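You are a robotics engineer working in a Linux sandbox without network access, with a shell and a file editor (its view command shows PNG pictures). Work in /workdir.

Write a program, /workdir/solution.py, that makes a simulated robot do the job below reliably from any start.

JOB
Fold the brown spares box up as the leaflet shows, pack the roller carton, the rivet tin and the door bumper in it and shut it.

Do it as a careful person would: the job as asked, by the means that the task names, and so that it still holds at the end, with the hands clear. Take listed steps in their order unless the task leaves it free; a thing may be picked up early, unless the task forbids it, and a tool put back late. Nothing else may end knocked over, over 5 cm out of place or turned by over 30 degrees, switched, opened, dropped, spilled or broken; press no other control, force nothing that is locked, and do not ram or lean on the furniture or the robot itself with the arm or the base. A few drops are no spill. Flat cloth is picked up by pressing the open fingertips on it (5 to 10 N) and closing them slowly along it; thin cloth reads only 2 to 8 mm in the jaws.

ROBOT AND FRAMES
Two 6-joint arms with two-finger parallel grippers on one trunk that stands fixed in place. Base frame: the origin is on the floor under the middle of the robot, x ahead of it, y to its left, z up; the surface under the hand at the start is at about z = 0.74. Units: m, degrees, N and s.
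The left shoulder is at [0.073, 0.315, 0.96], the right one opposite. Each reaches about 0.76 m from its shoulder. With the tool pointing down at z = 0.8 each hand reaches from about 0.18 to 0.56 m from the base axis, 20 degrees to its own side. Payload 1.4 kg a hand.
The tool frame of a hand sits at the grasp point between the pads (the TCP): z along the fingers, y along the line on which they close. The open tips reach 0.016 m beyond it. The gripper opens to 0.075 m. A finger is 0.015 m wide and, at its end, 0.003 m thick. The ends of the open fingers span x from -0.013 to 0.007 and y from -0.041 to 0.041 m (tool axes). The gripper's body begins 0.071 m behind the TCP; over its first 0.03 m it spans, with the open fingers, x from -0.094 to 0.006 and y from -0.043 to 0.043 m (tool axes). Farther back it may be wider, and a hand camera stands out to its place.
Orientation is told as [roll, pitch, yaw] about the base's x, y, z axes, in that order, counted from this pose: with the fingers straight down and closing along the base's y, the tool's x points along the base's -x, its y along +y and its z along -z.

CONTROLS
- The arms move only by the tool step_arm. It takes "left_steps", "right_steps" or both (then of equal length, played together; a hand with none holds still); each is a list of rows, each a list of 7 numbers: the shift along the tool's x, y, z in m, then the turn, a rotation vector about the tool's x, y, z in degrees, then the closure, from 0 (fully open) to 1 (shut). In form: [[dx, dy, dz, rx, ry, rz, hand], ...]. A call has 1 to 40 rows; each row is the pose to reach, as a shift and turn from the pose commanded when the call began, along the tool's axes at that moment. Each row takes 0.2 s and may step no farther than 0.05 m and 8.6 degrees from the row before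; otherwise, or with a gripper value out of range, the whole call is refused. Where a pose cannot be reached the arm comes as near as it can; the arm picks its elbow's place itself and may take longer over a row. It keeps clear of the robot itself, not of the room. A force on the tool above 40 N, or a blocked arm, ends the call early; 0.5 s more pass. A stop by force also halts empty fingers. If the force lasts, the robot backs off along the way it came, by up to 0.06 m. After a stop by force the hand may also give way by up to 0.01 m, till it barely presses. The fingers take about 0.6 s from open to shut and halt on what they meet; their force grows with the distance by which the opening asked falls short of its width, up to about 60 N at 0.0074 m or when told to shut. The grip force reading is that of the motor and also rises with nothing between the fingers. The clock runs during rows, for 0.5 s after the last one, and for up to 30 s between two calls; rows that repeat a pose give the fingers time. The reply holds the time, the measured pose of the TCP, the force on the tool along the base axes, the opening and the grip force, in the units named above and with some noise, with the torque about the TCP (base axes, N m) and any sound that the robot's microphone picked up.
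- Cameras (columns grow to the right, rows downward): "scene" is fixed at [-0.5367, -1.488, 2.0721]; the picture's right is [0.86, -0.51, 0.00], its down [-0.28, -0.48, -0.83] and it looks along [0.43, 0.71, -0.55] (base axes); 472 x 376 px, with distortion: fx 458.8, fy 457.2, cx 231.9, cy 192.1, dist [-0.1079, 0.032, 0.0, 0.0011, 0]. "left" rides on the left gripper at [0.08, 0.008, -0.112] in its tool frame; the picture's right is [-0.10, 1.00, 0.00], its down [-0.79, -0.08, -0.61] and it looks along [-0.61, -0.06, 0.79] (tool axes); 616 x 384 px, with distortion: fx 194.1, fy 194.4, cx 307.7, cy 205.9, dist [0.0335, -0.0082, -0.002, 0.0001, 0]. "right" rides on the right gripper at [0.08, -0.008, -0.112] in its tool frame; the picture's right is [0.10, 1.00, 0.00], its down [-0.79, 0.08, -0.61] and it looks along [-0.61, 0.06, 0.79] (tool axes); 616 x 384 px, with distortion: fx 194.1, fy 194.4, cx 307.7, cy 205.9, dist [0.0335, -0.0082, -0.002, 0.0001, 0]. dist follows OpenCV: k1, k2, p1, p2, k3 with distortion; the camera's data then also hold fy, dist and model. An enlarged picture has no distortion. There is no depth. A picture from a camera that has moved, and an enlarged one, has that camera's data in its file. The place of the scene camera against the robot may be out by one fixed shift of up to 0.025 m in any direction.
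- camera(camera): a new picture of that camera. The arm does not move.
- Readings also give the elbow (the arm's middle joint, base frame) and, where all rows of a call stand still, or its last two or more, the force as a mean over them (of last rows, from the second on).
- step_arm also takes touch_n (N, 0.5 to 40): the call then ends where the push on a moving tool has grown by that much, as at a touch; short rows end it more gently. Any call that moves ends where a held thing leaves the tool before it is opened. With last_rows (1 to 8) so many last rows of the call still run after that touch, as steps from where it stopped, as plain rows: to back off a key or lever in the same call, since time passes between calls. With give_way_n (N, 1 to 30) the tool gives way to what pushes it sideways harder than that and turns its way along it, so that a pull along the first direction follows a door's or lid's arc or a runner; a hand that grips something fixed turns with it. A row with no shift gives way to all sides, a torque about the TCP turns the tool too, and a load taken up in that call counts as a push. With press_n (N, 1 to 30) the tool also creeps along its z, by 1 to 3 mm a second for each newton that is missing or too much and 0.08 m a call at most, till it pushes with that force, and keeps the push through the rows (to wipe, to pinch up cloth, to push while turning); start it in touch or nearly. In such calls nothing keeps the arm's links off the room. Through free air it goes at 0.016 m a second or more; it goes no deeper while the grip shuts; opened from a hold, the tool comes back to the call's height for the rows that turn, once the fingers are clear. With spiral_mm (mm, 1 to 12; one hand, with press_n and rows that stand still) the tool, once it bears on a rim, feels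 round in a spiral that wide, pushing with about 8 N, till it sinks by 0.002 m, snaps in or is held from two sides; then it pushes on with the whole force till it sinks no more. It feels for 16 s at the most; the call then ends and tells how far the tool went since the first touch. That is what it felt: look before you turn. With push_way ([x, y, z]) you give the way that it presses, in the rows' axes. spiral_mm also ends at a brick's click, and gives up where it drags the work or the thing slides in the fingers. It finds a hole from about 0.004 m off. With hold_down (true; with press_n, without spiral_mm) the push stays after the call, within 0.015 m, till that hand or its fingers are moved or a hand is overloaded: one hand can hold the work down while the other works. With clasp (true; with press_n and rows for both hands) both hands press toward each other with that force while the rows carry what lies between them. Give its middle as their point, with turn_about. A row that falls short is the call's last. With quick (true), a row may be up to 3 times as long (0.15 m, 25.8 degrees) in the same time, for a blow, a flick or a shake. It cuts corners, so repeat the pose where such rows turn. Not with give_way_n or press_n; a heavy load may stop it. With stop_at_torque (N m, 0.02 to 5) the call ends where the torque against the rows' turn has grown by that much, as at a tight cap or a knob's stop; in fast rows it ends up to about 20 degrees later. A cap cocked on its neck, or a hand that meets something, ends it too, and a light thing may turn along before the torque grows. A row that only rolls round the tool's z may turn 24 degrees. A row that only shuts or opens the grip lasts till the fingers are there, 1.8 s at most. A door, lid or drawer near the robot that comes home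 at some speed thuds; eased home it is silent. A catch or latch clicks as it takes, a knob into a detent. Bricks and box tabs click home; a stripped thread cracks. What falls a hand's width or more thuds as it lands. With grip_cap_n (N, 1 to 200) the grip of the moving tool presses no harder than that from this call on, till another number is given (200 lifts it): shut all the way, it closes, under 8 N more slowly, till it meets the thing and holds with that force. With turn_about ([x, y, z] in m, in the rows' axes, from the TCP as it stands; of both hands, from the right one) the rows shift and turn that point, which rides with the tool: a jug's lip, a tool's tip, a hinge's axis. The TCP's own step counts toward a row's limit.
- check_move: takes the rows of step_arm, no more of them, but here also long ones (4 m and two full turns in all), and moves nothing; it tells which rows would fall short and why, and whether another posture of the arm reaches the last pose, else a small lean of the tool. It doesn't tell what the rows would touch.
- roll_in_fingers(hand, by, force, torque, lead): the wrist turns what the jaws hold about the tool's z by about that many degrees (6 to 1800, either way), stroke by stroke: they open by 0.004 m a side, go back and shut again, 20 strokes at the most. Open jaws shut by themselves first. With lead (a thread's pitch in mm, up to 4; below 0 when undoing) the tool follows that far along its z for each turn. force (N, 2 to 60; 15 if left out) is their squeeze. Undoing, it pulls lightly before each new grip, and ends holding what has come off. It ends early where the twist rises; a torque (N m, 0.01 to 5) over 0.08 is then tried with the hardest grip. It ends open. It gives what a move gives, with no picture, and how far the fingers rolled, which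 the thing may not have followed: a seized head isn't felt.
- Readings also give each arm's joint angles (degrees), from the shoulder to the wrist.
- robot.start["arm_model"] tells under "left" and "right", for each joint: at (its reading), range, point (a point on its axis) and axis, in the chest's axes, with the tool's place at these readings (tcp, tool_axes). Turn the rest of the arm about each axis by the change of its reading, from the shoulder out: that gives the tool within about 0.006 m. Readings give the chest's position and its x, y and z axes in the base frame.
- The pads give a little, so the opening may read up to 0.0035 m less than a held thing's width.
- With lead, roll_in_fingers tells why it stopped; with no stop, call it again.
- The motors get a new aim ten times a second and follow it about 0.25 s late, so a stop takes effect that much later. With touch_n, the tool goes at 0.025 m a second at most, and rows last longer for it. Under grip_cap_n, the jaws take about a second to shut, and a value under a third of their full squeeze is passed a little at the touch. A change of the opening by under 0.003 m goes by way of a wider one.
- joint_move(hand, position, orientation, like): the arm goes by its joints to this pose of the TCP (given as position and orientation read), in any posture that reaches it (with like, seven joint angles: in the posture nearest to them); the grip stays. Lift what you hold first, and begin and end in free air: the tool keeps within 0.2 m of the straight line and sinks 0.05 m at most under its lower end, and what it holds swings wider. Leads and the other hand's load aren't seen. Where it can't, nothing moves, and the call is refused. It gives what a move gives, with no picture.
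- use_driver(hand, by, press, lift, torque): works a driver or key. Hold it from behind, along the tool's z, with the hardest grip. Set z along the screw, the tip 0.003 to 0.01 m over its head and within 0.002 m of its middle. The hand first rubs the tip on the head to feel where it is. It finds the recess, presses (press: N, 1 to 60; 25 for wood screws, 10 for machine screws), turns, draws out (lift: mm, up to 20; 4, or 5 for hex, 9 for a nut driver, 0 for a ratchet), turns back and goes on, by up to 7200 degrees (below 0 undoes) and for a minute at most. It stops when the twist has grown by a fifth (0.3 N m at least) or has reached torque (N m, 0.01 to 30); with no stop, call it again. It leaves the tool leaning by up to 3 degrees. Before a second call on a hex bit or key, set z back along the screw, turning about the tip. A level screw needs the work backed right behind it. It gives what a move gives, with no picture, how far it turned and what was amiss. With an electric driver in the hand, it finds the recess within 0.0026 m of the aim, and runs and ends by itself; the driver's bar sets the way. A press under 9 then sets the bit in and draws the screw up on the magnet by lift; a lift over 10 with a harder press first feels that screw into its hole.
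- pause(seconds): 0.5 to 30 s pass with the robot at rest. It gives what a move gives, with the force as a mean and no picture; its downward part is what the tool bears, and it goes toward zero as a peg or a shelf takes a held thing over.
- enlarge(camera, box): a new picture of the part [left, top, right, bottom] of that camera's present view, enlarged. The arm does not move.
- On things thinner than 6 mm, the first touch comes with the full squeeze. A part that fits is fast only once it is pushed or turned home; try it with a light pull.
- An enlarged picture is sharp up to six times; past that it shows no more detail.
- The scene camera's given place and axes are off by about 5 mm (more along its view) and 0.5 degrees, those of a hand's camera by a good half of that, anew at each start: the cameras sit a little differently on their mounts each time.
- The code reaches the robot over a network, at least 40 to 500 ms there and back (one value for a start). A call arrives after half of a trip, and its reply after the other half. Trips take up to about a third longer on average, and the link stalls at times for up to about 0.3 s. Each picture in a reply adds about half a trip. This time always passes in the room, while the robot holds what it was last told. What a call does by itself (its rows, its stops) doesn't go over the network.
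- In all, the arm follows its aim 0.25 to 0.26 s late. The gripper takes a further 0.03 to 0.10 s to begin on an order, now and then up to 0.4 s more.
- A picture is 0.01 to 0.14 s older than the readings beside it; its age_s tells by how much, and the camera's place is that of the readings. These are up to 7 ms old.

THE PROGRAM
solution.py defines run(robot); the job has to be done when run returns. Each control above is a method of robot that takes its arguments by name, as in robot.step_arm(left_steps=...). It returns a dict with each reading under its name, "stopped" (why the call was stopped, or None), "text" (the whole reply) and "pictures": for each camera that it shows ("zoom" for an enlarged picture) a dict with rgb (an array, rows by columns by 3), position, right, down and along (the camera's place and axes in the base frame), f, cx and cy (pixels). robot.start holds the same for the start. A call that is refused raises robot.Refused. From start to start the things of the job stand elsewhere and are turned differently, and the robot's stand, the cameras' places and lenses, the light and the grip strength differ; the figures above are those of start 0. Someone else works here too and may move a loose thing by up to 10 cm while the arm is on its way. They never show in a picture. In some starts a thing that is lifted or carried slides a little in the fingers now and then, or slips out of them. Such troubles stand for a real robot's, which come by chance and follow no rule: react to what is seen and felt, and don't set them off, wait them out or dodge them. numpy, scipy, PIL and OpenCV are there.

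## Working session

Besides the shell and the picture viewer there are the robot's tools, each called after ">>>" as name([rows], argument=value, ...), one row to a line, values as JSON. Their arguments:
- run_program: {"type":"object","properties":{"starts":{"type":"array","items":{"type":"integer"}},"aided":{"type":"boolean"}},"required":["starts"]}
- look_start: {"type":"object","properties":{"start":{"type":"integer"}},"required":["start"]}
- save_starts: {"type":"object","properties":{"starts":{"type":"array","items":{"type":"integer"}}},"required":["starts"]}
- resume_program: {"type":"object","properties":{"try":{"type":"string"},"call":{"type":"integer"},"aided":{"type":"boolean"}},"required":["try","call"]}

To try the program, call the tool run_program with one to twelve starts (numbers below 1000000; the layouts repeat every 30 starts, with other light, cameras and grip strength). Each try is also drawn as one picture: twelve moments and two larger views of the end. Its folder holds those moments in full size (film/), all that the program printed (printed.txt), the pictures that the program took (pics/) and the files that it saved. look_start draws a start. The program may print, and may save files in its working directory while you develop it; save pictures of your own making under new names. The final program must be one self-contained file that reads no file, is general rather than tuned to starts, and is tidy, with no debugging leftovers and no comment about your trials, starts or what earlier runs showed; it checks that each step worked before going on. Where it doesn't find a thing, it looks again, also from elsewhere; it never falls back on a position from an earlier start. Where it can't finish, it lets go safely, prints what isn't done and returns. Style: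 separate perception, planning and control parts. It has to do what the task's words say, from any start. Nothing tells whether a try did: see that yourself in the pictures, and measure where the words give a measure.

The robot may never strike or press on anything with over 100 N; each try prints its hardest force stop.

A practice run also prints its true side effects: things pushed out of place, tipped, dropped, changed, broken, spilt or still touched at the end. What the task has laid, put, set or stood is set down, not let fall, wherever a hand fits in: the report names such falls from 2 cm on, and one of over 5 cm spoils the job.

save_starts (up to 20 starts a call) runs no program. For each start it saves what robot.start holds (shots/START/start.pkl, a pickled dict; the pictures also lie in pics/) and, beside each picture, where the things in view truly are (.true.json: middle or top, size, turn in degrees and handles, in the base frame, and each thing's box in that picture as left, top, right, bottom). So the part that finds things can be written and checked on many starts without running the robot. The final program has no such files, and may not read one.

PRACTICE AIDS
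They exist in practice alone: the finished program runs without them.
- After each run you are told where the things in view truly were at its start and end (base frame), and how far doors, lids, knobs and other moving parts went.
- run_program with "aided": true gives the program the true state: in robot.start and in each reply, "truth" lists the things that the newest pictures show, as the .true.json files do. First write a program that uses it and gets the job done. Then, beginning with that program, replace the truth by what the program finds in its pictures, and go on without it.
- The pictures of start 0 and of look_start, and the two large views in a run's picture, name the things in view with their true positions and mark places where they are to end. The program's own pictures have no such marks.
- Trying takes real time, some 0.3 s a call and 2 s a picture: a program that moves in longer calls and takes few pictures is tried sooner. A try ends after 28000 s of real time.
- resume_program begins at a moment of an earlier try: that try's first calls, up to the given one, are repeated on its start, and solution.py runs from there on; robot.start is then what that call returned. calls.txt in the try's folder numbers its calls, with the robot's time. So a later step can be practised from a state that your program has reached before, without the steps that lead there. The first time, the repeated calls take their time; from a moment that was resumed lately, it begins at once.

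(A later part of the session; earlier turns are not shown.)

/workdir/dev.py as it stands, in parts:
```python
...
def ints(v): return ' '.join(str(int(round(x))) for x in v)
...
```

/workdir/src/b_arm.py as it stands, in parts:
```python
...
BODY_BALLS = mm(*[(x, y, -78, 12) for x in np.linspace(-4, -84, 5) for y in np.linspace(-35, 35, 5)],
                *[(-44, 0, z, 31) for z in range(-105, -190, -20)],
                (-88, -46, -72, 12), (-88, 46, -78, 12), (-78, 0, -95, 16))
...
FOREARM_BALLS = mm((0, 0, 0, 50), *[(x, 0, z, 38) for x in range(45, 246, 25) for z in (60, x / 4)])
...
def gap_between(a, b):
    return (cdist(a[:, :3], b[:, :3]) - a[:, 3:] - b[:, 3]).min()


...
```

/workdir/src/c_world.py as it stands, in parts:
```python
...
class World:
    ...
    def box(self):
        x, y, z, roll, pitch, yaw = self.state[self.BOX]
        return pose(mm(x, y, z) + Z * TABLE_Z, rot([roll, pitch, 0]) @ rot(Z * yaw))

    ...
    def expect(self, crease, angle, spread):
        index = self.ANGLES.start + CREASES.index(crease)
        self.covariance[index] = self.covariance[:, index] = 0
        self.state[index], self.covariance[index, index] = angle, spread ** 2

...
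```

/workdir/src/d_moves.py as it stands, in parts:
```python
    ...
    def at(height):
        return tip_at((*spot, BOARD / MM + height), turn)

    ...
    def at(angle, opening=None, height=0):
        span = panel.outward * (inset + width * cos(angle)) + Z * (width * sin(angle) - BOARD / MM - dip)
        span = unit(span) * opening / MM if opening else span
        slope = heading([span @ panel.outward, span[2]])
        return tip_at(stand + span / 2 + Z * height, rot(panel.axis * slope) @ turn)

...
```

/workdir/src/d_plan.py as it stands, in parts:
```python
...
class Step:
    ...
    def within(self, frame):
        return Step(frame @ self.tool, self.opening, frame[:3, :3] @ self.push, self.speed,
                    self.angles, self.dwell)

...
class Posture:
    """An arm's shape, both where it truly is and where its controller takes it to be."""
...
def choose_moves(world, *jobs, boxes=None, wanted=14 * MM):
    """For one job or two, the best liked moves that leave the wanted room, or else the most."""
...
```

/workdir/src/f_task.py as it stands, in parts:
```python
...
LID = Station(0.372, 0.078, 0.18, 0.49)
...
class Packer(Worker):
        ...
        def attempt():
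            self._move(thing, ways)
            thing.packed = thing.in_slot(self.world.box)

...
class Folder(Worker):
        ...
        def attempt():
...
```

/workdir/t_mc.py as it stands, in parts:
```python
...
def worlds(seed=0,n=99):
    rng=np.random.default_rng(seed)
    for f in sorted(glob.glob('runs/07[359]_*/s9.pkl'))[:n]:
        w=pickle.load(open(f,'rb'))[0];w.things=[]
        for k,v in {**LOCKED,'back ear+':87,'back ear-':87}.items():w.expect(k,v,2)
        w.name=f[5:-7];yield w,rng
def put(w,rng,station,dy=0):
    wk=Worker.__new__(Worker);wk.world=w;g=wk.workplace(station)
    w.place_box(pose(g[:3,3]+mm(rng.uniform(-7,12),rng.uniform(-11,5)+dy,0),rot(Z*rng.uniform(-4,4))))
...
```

```bash
cd /workdir && cat src/b_arm.py
```

```text
from a_geometry import *  # build: drop
from scipy.spatial.distance import cdist

# ======================================================================================
# Model of the arms
# ======================================================================================

JOINT_LIMITS = np.array([[-148, 148], [-88, 118], [2, 175], [-88, 88], [-88, 88], [-118, 118.0]])
JOINT_FRICTION = np.array([0.22, 0.8, 0.4, 0.35, 0.45, 0.35])  # how far a joint trails its aim
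JOINT_STIFFNESS = np.radians([80, 80, 80, 10, 10, 10])  # N m a degree
GEAR_GIVE = 0.08  # of a joint's strain; the readings do not show it
JOINT_AXES = (Z, Y, Y, Y, Z, X)
LINKS = mm((0, 0, 0), (20, 0, 0), (0, 0, 264), (245, 0, 60), (74, 0, 0), (0, 0, 0))
FLANGE = pose(mm(166.3, 0, -44), rot(Y * 90))
ARM_BASE = {"left": mm(60, 300, 960), "right": mm(60, -300, 960)}
FULL_OPENING = 75 * MM
TIP = mm(0, 0, 16)


def link_frames(hand, joints):
    frame, frames = pose(ARM_BASE[hand]), []
    for link, axis, angle in zip(LINKS, JOINT_AXES, joints - [0, 0, 90, 0, 0, 0]):
        frame = frame @ pose(link, rot(axis * angle))
        frames.append(frame)
    return frames


def forward(hand, joints):
    return link_frames(hand, joints)[-1] @ FLANGE


def backward(hand, tool):
    """Joint angles for a tool pose. Beyond the arm's reach the elbow leaves its limits."""
    wrist = tool @ inverse(FLANGE)
    x, y, z = wrist[:3, 3] - ARM_BASE[hand]
    swing = np.degrees(np.arctan2(y, x))
    rest = rot(-Z * swing) @ wrist[:3, :3]
    yaw = np.degrees(np.arcsin(np.clip(rest[1, 0], -1, 1)))
    pitch = wrap(np.degrees(np.arctan2(-rest[2, 0], rest[0, 0])) - 90) + 90
    rest = rot(-Z * yaw) @ rot(-Y * pitch) @ rest
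    roll = np.degrees(np.arctan2(rest[2, 1], rest[1, 1]))
    out = np.hypot(x, y) - LINKS[1, 0] - LINKS[4, 0] * cos(pitch)
    up = z + LINKS[4, 0] * sin(pitch)
    upper, fore = LINKS[2, 2], np.linalg.norm(LINKS[3])
    stretch = (out ** 2 + up ** 2 - upper ** 2 - fore ** 2) / (2 * upper * fore)
    bend = np.degrees(np.arccos(np.clip(stretch, -1, 1))) - 500 * max(stretch - 0.97, 0)
    lift = np.degrees(np.arctan2(out, up) - np.arctan2(fore * sin(bend), upper + fore * cos(bend)))
    elbow = bend + np.degrees(np.arctan2(LINKS[3, 2], LINKS[3, 0]))
    return np.array([swing, lift, elbow, pitch - lift - elbow + 90, yaw, roll])


def joint_margin(joints):
    return min((joints - JOINT_LIMITS[:, 0]).min(), (JOINT_LIMITS[:, 1] - joints).min())


def spare_travel(joints):
    """Roughly how far the hand is from the end of a joint's range or of the arm's reach."""
    bend = joints[2] - np.degrees(np.arctan2(LINKS[3, 2], LINKS[3, 0]))
    stretch = np.sign(bend) * 0.516 * (1 - cos(bend / 2))
    return min(joint_margin(joints) * 2.5 * MM, stretch - 5 * MM)


def tip_jacobian(hand, joints):
    """Shift of the fingertips (rows: per joint, m a radian)."""
    frames = link_frames(hand, joints)
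    tip = apply(frames[-1] @ FLANGE, TIP)
    axes = [frame[:3, :3] @ axis for frame, axis in zip(frames, JOINT_AXES)]
    return np.cross(axes, [tip - frame[:3, 3] for frame in frames])


def gravity_torque(hand, joints):
    frames = link_frames(hand, joints)
    places = np.array([frame[:3, 3] for frame in frames])
    axes = np.array([frame[:3, :3] @ axis for frame, axis in zip(frames, JOINT_AXES)])
    masses = np.array([0, 1.47, 0.98, 0.47, 0.4, 0.7])
    centres = np.array([places[0], places[1:3].mean(0), places[2:4].mean(0), places[4], places[4],
                        apply(frames[5], mm(76, 0, 0))])
    levers = np.array([masses[j:] @ (centres[j:] - places[j]) for j in range(6)])
    return 9.81 * (levers[:, 0] * axes[:, 1] - levers[:, 1] * axes[:, 0])


# What an arm's readings leave out: joint zeros, sag (degrees per N m), the place (mm) and
# lean of its base, and the place of the fingertips (mm). Likely values and their spreads.
ERROR_MEAN = np.r_[np.zeros(6), 0.03, 0.11, 0.37, 0, 0, 0, 0, -0.8, -1, 0, -0.5]
ERROR_SPREAD = np.r_[1.2, 1.2, 1.5, 2.5, 2.5, 3.0, 0.03, 0.06, 0.12, 5, 5, 3, 0.3, 0.3, 1, 1, 1]


def true_pose(hand, joints, errors):
    bent = joints + errors[:6]
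    bent[1:] += errors[[6, 7, 8, 8, 8]] * gravity_torque(hand, joints)[1:]
    base = pose(errors[9:12] * MM) @ about(ARM_BASE[hand], np.append(errors[12:14], 0))
    return base @ forward(hand, bent) @ pose(errors[14:17] * MM)


# The shape of an arm, as balls (x, y, z, radius)

def _finger_balls():
    """One finger: its pad lies in the plane y = 0 and it thickens towards +y."""
    levels = [(14, -5, 3), (10, -9, 4), (5, -14, 4.5), (0, -19, 5), (-6, -24, 6.5), (-13, -30, 8.5),
              (-21, -37, 12), (-30, -46, 15), (-41, -60, 20), (-57, -92, 27)]
    return np.array([mm(x, thick / 2, z, thick / 2) for z, end, thick in levels
                     for x in np.linspace(6.5 - thick / 2, end + thick / 2, 3 if z > 7 else 5)])


FINGER_BALLS = _finger_balls()
BODY_BALLS = mm(*[(x, y, -78, 12) for x in np.linspace(-4, -84, 5) for y in np.linspace(-35, 35, 5)],
                *[(-44, 0, z, 31) for z in range(-105, -190, -20)],
                (-88, -46, -72, 12), (-88, 46, -78, 12), (-78, 0, -95, 16))
CAMERA_BALLS = mm(*[(x, 0, -124, 10) for x in range(0, 80, 15)], (88, 0, -122, 24))
FOREARM_BALLS = mm((0, 0, 0, 50), *[(x, 0, z, 38) for x in range(45, 246, 25) for z in (60, x / 4)])
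WRIST_BALLS = mm((40, 0, 0, 36), (74, 0, 35, 34), (74, 0, 67, 34))
PLATFORM = mm((-300, -440, 820), (160, 440, 860))


def carried(frame, balls):
    return np.column_stack([apply(frame, balls[:, :3]), balls[:, 3]])


def hand_balls(tool, opening, camera=True):
    finger = FINGER_BALLS + [0, opening / 2, 0, 0]
    parts = [finger, finger * [1, -1, 1, 1], BODY_BALLS] + [CAMERA_BALLS] * camera
    return carried(tool, np.vstack(parts))


def arm_balls(hand, joints):
    """The forearm and the wrist with its motor."""
    frames = link_frames(hand, joints)
    return np.vstack([carried(frames[2], FOREARM_BALLS), carried(frames[3], WRIST_BALLS)])


def gap_between(a, b):
    return (cdist(a[:, :3], b[:, :3]) - a[:, 3:] - b[:, 3]).min()


def gaps_to_block(balls, block):
    beyond = np.maximum(block[0] - balls[:, :3], balls[:, :3] - block[1])
    return np.linalg.norm(np.maximum(beyond, 0), axis=1) + np.minimum(beyond.max(1), 0) - balls[:, 3]
```

```bash
cd /workdir && python t_end.py 080 && ls runs/080_start89 runs/080_start108 && cat runs/080_start108/printed.txt && cat runs/080_start118/printed.txt && cat runs/080_start89/printed.txt
```

```text
runs/080_start108:
calls.txt
film
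film.png
pics
printed.txt
solution.py

runs/080_start89:
calls.txt
film
film.png
pics
printed.txt
solution.py
raising the back wall: a move was cut short (left hand out of reach, approached as far as the arm can: row 7 (row 7: the arm would meet the other arm; short by 0.003 m and 1.0 degrees))
raising the back wall: the hands have no room to work
The box is folded, packed and shut.
raising the back wall: a move was cut short (right hand out of reach, approached as far as the arm can: row 5 (row 5: the arm would meet the other arm; short by 0.003 m and 1.0 degrees))
packing the rivet tin: the rivet tin is not where it was
packing the rivet tin: the rivet tin is not where it was
packing the rivet tin: the rivet tin is not where it was
packing the rivet tin: the rivet tin is not where it was
packing the rivet tin: the rivet tin is not where it was
packing the rivet tin: the rivet tin is not where it was
packing the rivet tin: the rivet tin is not where it was
Stopped: packing the rivet tin did not work. Not done: pack the rivet tin, pack the door bumper, shut the box.
folding the side+: lifting the edge of the side+ did not work
lifting the edge of the side+: the hands have no room to work
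folding the side+: lifting the edge of the side+ did not work
lifting the edge of the side+: the hands have no room to work
folding the side+: lifting the edge of the side+ did not work
folding the side+: lifting the edge of the side+ did not work
Stopped: folding the side+ did not work. Not done: fold the sides, fold the ears, lock the front wall, raise the back wall, fold the lid's wings, fold the lid's flap, pack the roller carton, pack the rivet tin, pack the door bumper, shut the box.
```

```bash
cd /workdir && cat dev.py stub.sh tc.sh lg.sh t_mc.py
```

```text
"""development harness: runs src/ with logging against the truth"""
import os
os.environ.setdefault('OMP_NUM_THREADS','1');os.environ.setdefault('OPENBLAS_NUM_THREADS','1')
import sys,pickle,time,traceback
sys.path[:0]=['/workdir','/workdir/src']
from f_task import *
import f_task,c_world
cv2.setNumThreads(1)
np.set_printoptions(precision=1,suppress=True,linewidth=170)
TN={'lid flap':'flap','inner wall':'inner','wall top':'top','front wall':'front','back wall':'back','lid':'lid'}
for w,t in(('left','+'),('right','-')):
    TN.update({w+' side':'side'+t,w+' lid wing':'wing'+t,w+' front ear':'front ear'+t,w+' back ear':'back ear'+t})
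def true_state(truth,old=None):
    T={t['name'][17:]:t for t in truth if t['name'].startswith('brown')}
    A=dict(old or {});A.update({TN[k]:t['now'] for k,t in T.items() if k in TN});F=fold(A)
    def known(n):
        p=PANELS[n].parent
        return p=='floor' or (any(TN.get(k)==p for k in T) and known(p))
    a=[apply(F[TN[k]],PANELS[TN[k]].pivot) for k in T if k in TN and known(TN[k])];b=[T[k]['pivot'] for k in T if k in TN and known(TN[k])]
    if '' in T:a.append([0,0,0]);b.append(T['']['centre'])
    if len(a)<2:return None,A
    a=np.array(a)[:,:2]@[1,1j];b=np.array(b)[:,:2]@[1,1j]
    w=((b-b.mean())*np.conj(a-a.mean())).sum();w/=abs(w);c=b.mean()-w*a.mean()
    return pose([c.real,c.imag,.74],rot(Z*np.degrees(np.angle(w)))),A
def log(*a): print(*a,file=open('log.txt','a'))
def ints(v): return ' '.join(str(int(round(x))) for x in v)
World.lagged=lambda w,a,c:log('  lag',c[:12],ints(a.lag*1000))
class Enough(Exception):pass
class Spy:
    def __init__(s,robot):
        s.robot=robot;s.start=s.last=robot.start;s.Refused=robot.Refused;s.n=s.pics=0;s.count={};s.A={};s.T=None;s.things={};s.gauge=np.eye(4);s.clock=0;s.peek()
    flipped=False
    def peek(s):
        if s.flipped:s.last=dict(s.last,truth=[{**t,**{k:np.multiply(t[k],[1,-1,1]) for k in('pivot','centre') if k in t},'yaw':-t.get('yaw',0),'name':t['name'].replace('left','@').replace('right','left').replace('@','right')} for t in s.last.get('truth',[])])
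        B,s.A=true_state(s.last.get('truth',[]),s.A);s.clock=s.last.get('clock',s.clock)
        if B is not None:s.T=B
        s.things.update({t['name']:t for t in s.last.get('truth',[])})
    def mark(s,what):
        s.count[what]=s.count.get(what,0)+1
        if s.count[what]>s.tries+{'sli':12,'lif':3,'mov':2,'pac':1}.get(what[:3],0):raise Enough(what)
        log(f'# {what} {s.n} t{s.clock:.0f}')
    def err(s):
        if s.T is None:return ''
        D=inverse(s.gauge@s.T)@s.rig.world.box;return f'box {ints(s.T[:2,3]*1000)} {heading(s.T[:,0]):.0f} err {ints(D[:2,3]*1000)} {heading(D[:,0]):.1f}'
    def bad(s,names=()):
        a=s.rig.world.angles;return ' '.join(f'{n}={a[n]:.0f}/{s.A.get(n,-1):.0f}' for n in CREASES if n in names or abs(a[n]-s.A.get(n,a[n]))>5)
    def sighted(s,thing,best):
        t=s.things.get(thing.name);F=inverse(s.gauge)@best.frame
        log(f'   {thing.name} {ints(F[:2,3]*1000)} ov {best.overlap:.2f} sh {best.shown:.2f}{"*"*(best.size is not thing.rests[0])}',t and f'err {ints((F[:2,3]-t["centre"][:2])*1000)} {0 if thing.is_round else wrap(heading(F[:,0])-t.get("yaw",0),180):.0f} z {t["centre"][2]}')
    def __getattr__(s,n):
        def f(**k):
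            s.last=getattr(s.robot,n)(**k);s.n+=1;s.pics+=n=='camera';s.peek()
            if n!='camera':
                open('texts.txt','a').write(f'--- {s.n} {n} {s.last.get("stopped")}\n'+s.last['text']+'\n')
                for l in s.last['text'].splitlines():
                    if any(w in l for w in('click','thud','heard','sound')):log('  <<',l[:120],'>>')
            return s.last
        return f
def instrument(spy):
    rig=spy.rig;w=rig.world;observe=World.observe;fit=f_task.fit_box;call=Rig._call;view=Rig.view
    def mirror(robot):
        m=Mirror(robot.robot);robot.robot=m;robot.flipped=True;robot.start=robot.last=m.start;robot.n+=1;robot.things={};robot.T=None;robot.peek();return robot
    sys.modules['e_control'].Mirror=mirror;mirror.FLIP=Mirror.FLIP
    def view2(s,hand):
        v=view(s,hand);v.number=spy.n;v.flipped=spy.flipped
        rgb=v.rgb;v.rgb=None;pickle.dump((v,spy.T,spy.A,spy.things,spy.gauge,w),open(f'views/{v.number}{hand[0]*(not v.number)}.pkl','wb'));v.rgb=rgb
        return v
    def observe2(s,v,g=None):
        before=inverse(s.box)@s.tool(v.hand,v.joints);q=observe(s,v,g)
        log(f'   pic {v.number} {v.hand[0]} {q or 0:.2f}/{len(s.last[1])} d {ints((inverse(s.box)@s.tool(v.hand,v.joints)-before)[:3,3]*1000)}');return q
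    def fit2(world,views,creases,spread=0.):
        pickle.dump((w,[v.number for v in views],creases,spread,spy.T,spy.A,spy.gauge),open(f'views/fit{spy.n}.pkl','wb'))
        ok=fit(world,views,creases,spread);log('  fit',ok,spy.err(),spy.bad(creases));return ok
    def call2(s,control,**k):
        r=call(s,control,**k)
        if spy.T is not None:
            B=inverse(spy.gauge@spy.T);keep={a:a.told for a in s.arms.values()}
            for h,a in s.arms.items():
                if h+'_steps' in k:a.told=a.queue[len(k[h+'_steps'])-1][0]
            print(spy.n,*[f'{h[0]} {ints(apply(B@a.tool,TIP)*1000)} op {a.opening*1000:.0f} ln {np.degrees(np.arcsin(-(B@a.tool)[1,2])):.0f} |' for h,a in s.arms.items() if h+'_steps' in k],spy.err(),'|',ints([spy.A.get(n,0) for n in CREASES]),r['stopped'] or '',file=open('trace.txt','a'))
            for a in keep:a.told=keep[a]
        return r
    World.observe,f_task.fit_box,Rig._call,Rig.view=observe2,fit2,call2,view2
    f_task.print=lambda *a:(print(*a),log('!!',*a))
def go(robot,load=None,until=99,script=None,tries=1,chunk=40):
    import e_control;e_control.ROWS_A_CALL=chunk
    os.makedirs('views',exist_ok=True);spy=Spy(robot);rig=spy.rig=Rig(spy,World(things_to_pack()));first=0;spy.tries=tries
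    if load:
        rig.world,rig.arms,pinched,first,state=pickle.load(open(f'/workdir/runs/{load}.pkl','rb'));spy.__dict__.update(state);rig.world.__dict__.setdefault('cast',dict.fromkeys(HANDS,1))
    if spy.flipped:spy.robot=Mirror(robot);spy.n+=1
    todo=stages(rig);folder=todo[-1][1].__self__;instrument(spy)
    if load:folder.pinched=pinched
    if script:return script(rig,folder,spy)
    try:
        for k,(name,f) in list(enumerate(todo))[first:until]:
            pickle.dump((rig.world,rig.arms,folder.pinched,k,{n:spy.__dict__[n] for n in('n','pics','A','T','things','gauge','flipped') if n in spy.__dict__}),open(f's{k}.pkl','wb'))
            log(f'## s{k} call {spy.n} cpu {time.process_time():.0f}');f()
            if k==0:
                r=rig.world.room;log('room',ints(np.array([r.near,r.far,r.foot,r.right,r.left,*r.span])*1000))
                if spy.T is not None:spy.gauge=rig.world.box@inverse(spy.T);log('gauge',(rig.world.box-spy.T)[:3,3]*1000,rotvec(spy.gauge))
        print('finished',spy.clock,spy.bad(CREASES))
    except (Trouble,Enough) as t:
        f_task.print('STOPPED at',k,name,t);rig.let_go()
    with suppress(Trouble):rig.stand_by()
def load_view(run,n):
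    from PIL import Image
    v,*rest=pickle.load(open(f'/workdir/runs/{run}/views/{n}.pkl','rb'))
    d=f'/workdir/runs/{run}/';ns=sorted(int(f[:-4]) for f in os.listdir(d+'views') if f[:-4].isdigit());fs=sorted(f for f in os.listdir(d+'pics') if f.endswith('png') and f[:3]!='000')
    v.file=d+'pics/'+(fs[ns.index(v.number)-len(ns)] if v.number else f'000_{v.hand}.png')
    v.rgb=cv2.GaussianBlur(np.asarray(Image.open(v.file).convert('RGB'),np.float32)[:,::-1 if getattr(v,'flipped',run.endswith('t18')) else 1],(0,0),.7)/getattr(rest[-1],'cast',{v.hand:1})[v.hand];return v,*rest
def tips(rig,spy,hand):
    a=rig.arms[hand];T=inverse(spy.gauge@spy.T)@a.tool
    return ' '.join(str(apply(T,TIP+Y*s*a.opening/2)*1000) for s in(-1,1))+f' op {a.opening*1000:.1f} g {spy.last[hand+"_grip_force"]} F {a.exerted}'
#!/bin/bash
# stub.sh [args of go]  -> dev stub in solution.py
printf "import sys\nsys.path.insert(0,'/workdir')\nfrom dev import go\ndef run(robot): go(robot,$1)\n" > /workdir/solution.py
#!/bin/bash
# tc.sh RUN a b COLS...: compact trace with chosen crease columns (1 front 2 top 3 inner 4 back 5 lid 6 flap 7 side+ 8 fe+ 9 be+ 10 wing+ 11 side- 12 fe- 13 be- 14 wing-)
r=$1;a=$2;b=$3;shift 3
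./tr.sh $r $a $b | sed -E 's/ err [^|]*\|/|/; s/ op 0//g' | awk -F'|' -v C="$*" '{n=split($NF,a," "); m=split(C,c," "); r=""; for(i=1;i<=m;i++)r=r" "a[c[i]]; for(i=15;i<=n&&i<24;i++)r=r" "a[i]; $NF=r; print}' OFS='|'
#!/bin/bash
# compact log: lg.sh RUN [from-stage [to-stage]] ; V=1 shows good pictures too
sed -n "/^## s${2:-[0-9]*} /,/^## s${3:-99} /p" /workdir/runs/$1/log.txt | { [ -n "$V" ] && cat || grep -vE 'pic .* (0\.[7-9]|1\.0)[0-9]/[0-9]+ d -?[0-5] -?[0-5] -?[0-2]$'; } | sed -E 's/^ +//; s/^pic //; s/ d 0 0 0//; s/ cpu [0-9]+//; s/ the / /g; s/; the commanded.*//; s/fit True //; s/(front|back) ear.=8[0-9].(8[7-9]|90) ?//g; s/(roller|rivet|door) //; s/ ov 0.9. sh 0.9.//;s/ z 0.75[0-9]?$//' | tr '\n' ';' | sed 's/;## /\n/g'; echo
"""feasibility of lid moves over real calibrations and box scatter"""
from t_why import *
import glob,copy
def worlds(seed=0,n=99):
    rng=np.random.default_rng(seed)
    for f in sorted(glob.glob('runs/07[359]_*/s9.pkl'))[:n]:
        w=pickle.load(open(f,'rb'))[0];w.things=[]
        for k,v in {**LOCKED,'back ear+':87,'back ear-':87}.items():w.expect(k,v,2)
        w.name=f[5:-7];yield w,rng
def put(w,rng,station,dy=0):
    wk=Worker.__new__(Worker);wk.world=w;g=wk.workplace(station)
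    w.place_box(pose(g[:3,3]+mm(rng.uniform(-7,12),rng.uniform(-11,5)+dy,0),rot(Z*rng.uniform(-4,4))))
def limit(w,job,move):
    worst={}
    for i,s in enumerate(sum(move,[])):
        p=Posture.at(w,job.hand,s.within(w.box))
        for k,r in p.rooms(w.box,s.angles,True).items():
            if k=='joints':k+=str(1+np.minimum(p.joints-JOINT_LIMITS[:,0],JOINT_LIMITS[:,1]-p.joints).argmin()) if abs(r-joint_margin(p.joints)*2.5*MM)<1e-4 else 'S'
            if r<worst.get(k,(1,))[0]:worst[k]=(r,i)
    return ' '.join(f'{k}{r*1000:+.0f}@{i}' for k,(r,i) in worst.items() if r<.004)
def test(w,label,jobs):
    try:choose_moves(w,*jobs);r=w.chosen[1]*1000
    except Trouble:r=-9
    if r<3:print(w.name,label,ints(w.box[:2,3]*1000),f'{heading(w.box[:,0]):.0f} foot {w.room.foot*1000:.0f} room {r:.0f}',[limit(w,jobs[-1],jobs[-1].move_for(v)) for v in jobs[-1].variants[:4]],flush=True)
    return r
if __name__=='__main__':
    res={}
    for seed in range(int(sys.argv[1]),int(sys.argv[2])):
      for w,rng in worlds(seed):
        put(w,rng,LID,-3);f=Folder.__new__(Folder);f.world=w
        class Got(Exception):pass
        def begin(*jobs):raise Got(jobs)
        f._begin=begin;f.insist=lambda what,attempt,*a,**k:attempt();f.pinch_up=lambda c:None;f.pinched=set()
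        for label,angles,fn in [('raise',dict(flap=rng.uniform(8,14)),f.raise_back),('wing+',dict(back=rng.uniform(37,46),lid=rng.uniform(-1,3),flap=rng.uniform(0,6)),partial(f.fold_wing,'wing+')),('wing-',{'wing+':86},partial(f.fold_wing,'wing-')),('flap',{'wing-':86},f.fold_flap)]:
            for k,v in angles.items():w.expect(k,v,2)
            if len(sys.argv)>3 and label not in sys.argv[3:]:continue
            try:fn()
            except Got as g:res.setdefault(label,[]).append(test(w,label,g.args[0]))
    for k,v in res.items():print(k,len(v),np.percentile(v,[0,5,20,50]))
```

View /workdir/pics/end.png

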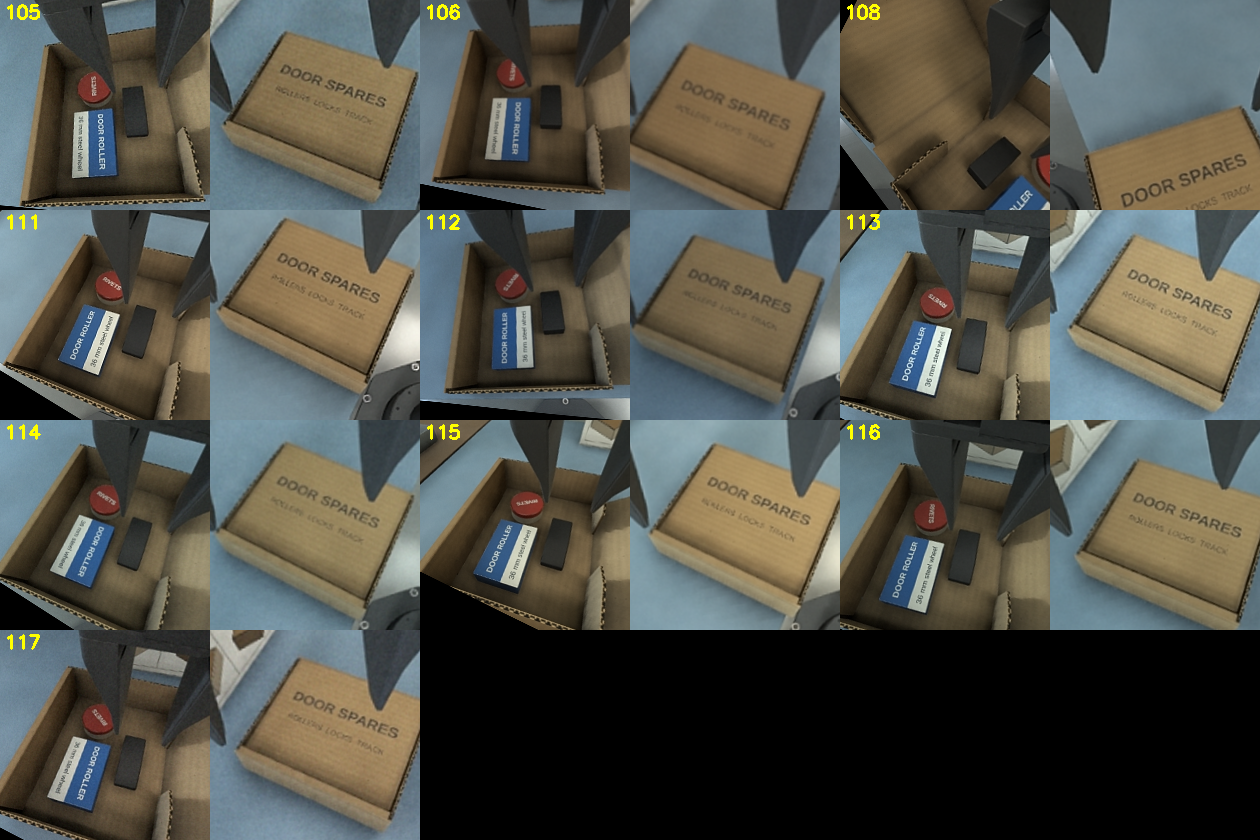

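```bash
cd /workdir && grep -n -i "meet\|stopped\|short" runs/080_start108/calls.txt | head; head -c 1500 runs/080_start108/calls.txt; wc runs/080_start108/calls.txt; cat t_why.py
```

```text
1 0.1 s camera
2 0.4 s camera
3 3.1 s step_arm
4 5.0 s step_arm
5 5.2 s camera
6 5.7 s camera
7 8.7 s step_arm
8 11.4 s step_arm
9 11.6 s camera
10 11.9 s camera
11 15.5 s pause
12 15.7 s camera
13 16.0 s camera
14 19.2 s step_arm
15 21.9 s step_arm
16 22.1 s camera
17 22.4 s camera
18 25.3 s step_arm
19 28.1 s step_arm
20 28.3 s camera
21 28.6 s camera
22 34.9 s step_arm
23 37.2 s step_arm
24 37.4 s camera
25 41.0 s step_arm
26 41.1 s camera
27 43.4 s step_arm
28 43.6 s camera
29 47.9 s step_arm
30 48.1 s camera
31 50.5 s step_arm
32 50.7 s camera
33 53.3 s step_arm
34 55.6 s step_arm
35 55.8 s camera
36 59.4 s step_arm
37 59.6 s camera
38 61.8 s step_arm
39 62.0 s camera
40 66.3 s step_arm
41 66.5 s camera
42 68.9 s step_arm
43 69.1 s camera
44 71.8 s step_arm
45 75.7 s step_arm
46 75.9 s camera
47 76.2 s camera
48 79.5 s step_arm
49 82.2 s step_arm
50 82.4 s camera
51 82.8 s camera
52 90.2 s step_arm
53 92.0 s step_arm
54 92.2 s camera
55 98.4 s step_arm
56 106.5 s step_arm
57 109.7 s step_arm
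58 109.8 s camera
59 114.8 s step_arm
60 118.1 s step_arm
61 118.3 s camera
62 124.3 s step_arm
63 133.1 s step_arm
64 134.8 s step_arm
65 137.9 s step_arm
66 138.1 s camera
67 145.6 s step_arm
68 148.1 s step_arm
69 148.3 s camera
70 154.5 s step_arm
71 163.1 s step_arm
72 166.3 s step_arm
73 166.5 s camera
74 171.9 s step_arm
75 175.0 s step_arm
76 175.2 s camera
77 182.0 s step_arm
78 190.8 s step_arm
79 193.2 s step_arm
80 196.4 s step_arm
81 196.6 s camera
82 198.5 s step_arm
83 372 1488 7387 runs/080_start108/calls.txt
"""why a job has no room: t_why.py RUN VIEW"""
from dev import *
def why(w,job):
    for v in job.variants:
        move=job.move_for(v);worst={}
        for i,s in enumerate(sum(move,[])):
            for k,r in Posture.at(w,job.hand,s.within(w.box)).rooms(w.box,s.angles,True).items():
                if r<worst.get(k,(1,))[0]:worst[k]=(r,i)
        print(v if np.ndim(v)<2 else '',{k:(round(r*1000),i) for k,(r,i) in worst.items() if r<.02})
if __name__=='__main__':
    w=pickle.load(open(f'runs/{sys.argv[1]}/views/{sys.argv[2]}.pkl','rb'))[-1]
    print(w.box[:3,3]*1000,{k:round(v) for k,v in w.angles.items()})
    why(w,Job('right',partial(steer_flap,(91,13,-5),(43,2,3),w.angles),list(itertools.product((12,35),(38,32,45)))))
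    why(w,Job('left',partial(hold,(30,0),13),attitudes((0,-5,28))[:2]))
```

```bash
cd /workdir && cat > t_arm.py <<'EOF'
"""told arm-arm gap along the lid moves, over real calibrations"""
from t_mc import *
def parts(a,b):
    d=cdist(a[:,:3],b[:,:3])-a[:,3:]-b[:,3];i,j=np.unravel_index(d.argmin(),d.shape)
    nm=lambda k:'body' if k<len(BODY_BALLS) else 'fore' if k<len(BODY_BALLS)+len(FOREARM_BALLS) else 'wrist'
    return f'{nm(i)}{i}/{nm(j)}{j}'
def gaps(w,jobs):
    moves=choose_moves(w,*jobs)
    L=Posture.at(w,'left',moves[0][-1][-1].within(w.box))
    R=[Posture.at(w,'right',s.within(w.box)) for s in sum(moves[1],[])]
    g=[gap_between(L.told,r.told) for r in R];k=int(np.argmin(g))
    return g[k]*1000,min(gap_between(L.true,r.true) for r in R)*1000,k,parts(L.told,R[k].told),w.chosen[1]*1000,moves
if __name__=='__main__':
    res={}
    for seed in range(int(sys.argv[1]),int(sys.argv[2])):
      for w,rng in worlds(seed):
        put(w,rng,LID,-3);f=Folder.__new__(Folder);f.world=w
        class Got(Exception):pass
        def begin(*jobs):raise Got(jobs)
        f._begin=begin;f.insist=lambda what,attempt,*a,**k:attempt();f.pinch_up=lambda c:None;f.pinched=set()
        for label,angles,fn in [('raise',dict(flap=rng.uniform(8,14)),f.raise_back),('wing+',dict(back=rng.uniform(37,46),lid=rng.uniform(-1,3),flap=rng.uniform(0,6)),partial(f.fold_wing,'wing+')),('wing-',{'wing+':86},partial(f.fold_wing,'wing-')),('flap',{'wing-':86},f.fold_flap)]:
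            for k,v in angles.items():w.expect(k,v,2)
            if len(sys.argv)>3 and label not in sys.argv[3:]:continue
            try:fn()
            except Got as g:
                try:r=gaps(w,g.args[0])
                except Trouble:print(w.name,label,'NO ROOM');continue
                res.setdefault(label,[]).append((r[0],r[1],r[4]))
                if r[0]<20:print(w.name,label,ints(w.box[:2,3]*1000),f'told {r[0]:.0f} true {r[1]:.0f} @{r[2]} {r[3]} room {r[4]:.0f}',flush=True)
    for k,v in res.items():print(k,len(v),'told',np.percentile(np.array(v)[:,0],[0,5,20,50]),'true',np.percentile(np.array(v)[:,1],[0,5,20,50]),'room',np.percentile(np.array(v)[:,2],[0,5,20,50]))
EOF
time python t_arm.py 0 1
```

```text
075_start6 wing+ NO ROOM
raise 33 told [22.5 25.8 35.7 40.7] true [22.6 25.6 33.8 36.6] room [ 5.4  8.6 10.3 12.2]
wing+ 32 told [151.2 153.1 158.8 175.4] true [124.1 134.7 143.7 149.1] room [-3.  -2.6  2.2 11.6]
wing- 33 told [148.8 153.4 158.2 169.7] true [144.2 146.5 150.3 159.9] room [ 7.6 10.6 16.  16. ]
flap 33 told [35.4 36.9 42.7 49.9] true [37.7 41.  48.3 55. ] room [ 8.8  9.2 12.6 13. ]
real	4m11.199s
user	4m10.786s
sys	0m0.128s
```

```bash
cd /workdir && for r in 108 118; do grep -n joint_move runs/080_start$r/calls.txt; n=$(grep -n joint_move runs/080_start$r/calls.txt | tail -1 | cut -d: -f1); sed -n "$((n-16)),$((n+8))p" runs/080_start$r/calls.txt | tr '\n' ';'; echo; done; ls runs/080_start118/pics | tail -150 | tr '\n' ' ' | cut -c1-600; ls runs/080_start118/film
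```

```text
274:274 666.7 s joint_move
275:275 667.6 s joint_move
259 622.6 s camera;260 627.4 s step_arm;261 630.5 s step_arm;262 633.2 s step_arm;263 633.4 s camera;264 633.7 s camera;265 640.1 s step_arm;266 642.4 s step_arm;267 643.9 s step_arm;268 648.6 s step_arm;269 648.9 s camera;270 649.1 s camera;271 652.8 s step_arm;272 663.7 s step_arm;273 665.8 s step_arm;274 666.7 s joint_move;275 667.6 s joint_move;276 670.6 s step_arm;277 674.4 s step_arm;278 677.7 s step_arm;279 677.9 s camera;280 678.2 s camera;281 680.7 s step_arm;282 683.0 s step_arm;283 683.2 s camera;
271:271 643.2 s joint_move
272:272 644.1 s joint_move
256 602.8 s camera;257 607.5 s step_arm;258 610.2 s step_arm;259 612.8 s step_arm;260 612.9 s camera;261 613.1 s camera;262 619.6 s step_arm;263 621.9 s step_arm;264 623.1 s step_arm;265 626.2 s step_arm;266 626.3 s camera;267 626.5 s camera;268 630.0 s step_arm;269 640.7 s step_arm;270 642.3 s step_arm;271 643.2 s joint_move;272 644.1 s joint_move;273 647.0 s step_arm;274 651.4 s step_arm;275 654.5 s step_arm;276 654.6 s camera;277 654.8 s camera;278 658.1 s step_arm;279 660.7 s step_arm;280 660.8 s camera;
244_right.json 244_right.png 246_right.json 246_right.png 247_left.json 247_left.png 253_left.json 253_left.png 254_right.json 254_right.png 258_left.json 258_left.png 259_right.json 259_right.png 272_left.json 272_left.png 273_right.json 273_right.png 278_left.json 278_left.png 279_right.json 279_right.png 284_left.json 284_left.png 285_right.json 285_right.png 288_left.json 288_left.png 289_right.json 289_right.png 293_left.json 293_left.png 294_right.json 294_right.png 297_right.json 297_right.png 302_left.json 302_left.png 303_right.json 303_right.png 308_left.json 308_left.png 309_right.j
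00_0s.png
01_41s.png
02_74s.png
03_124s.png
04_163s.png
05_235s.png
06_306s.png
07_437s.png
08_547s.png
09_777s.png
10_910s.png
11_1036s.png
```

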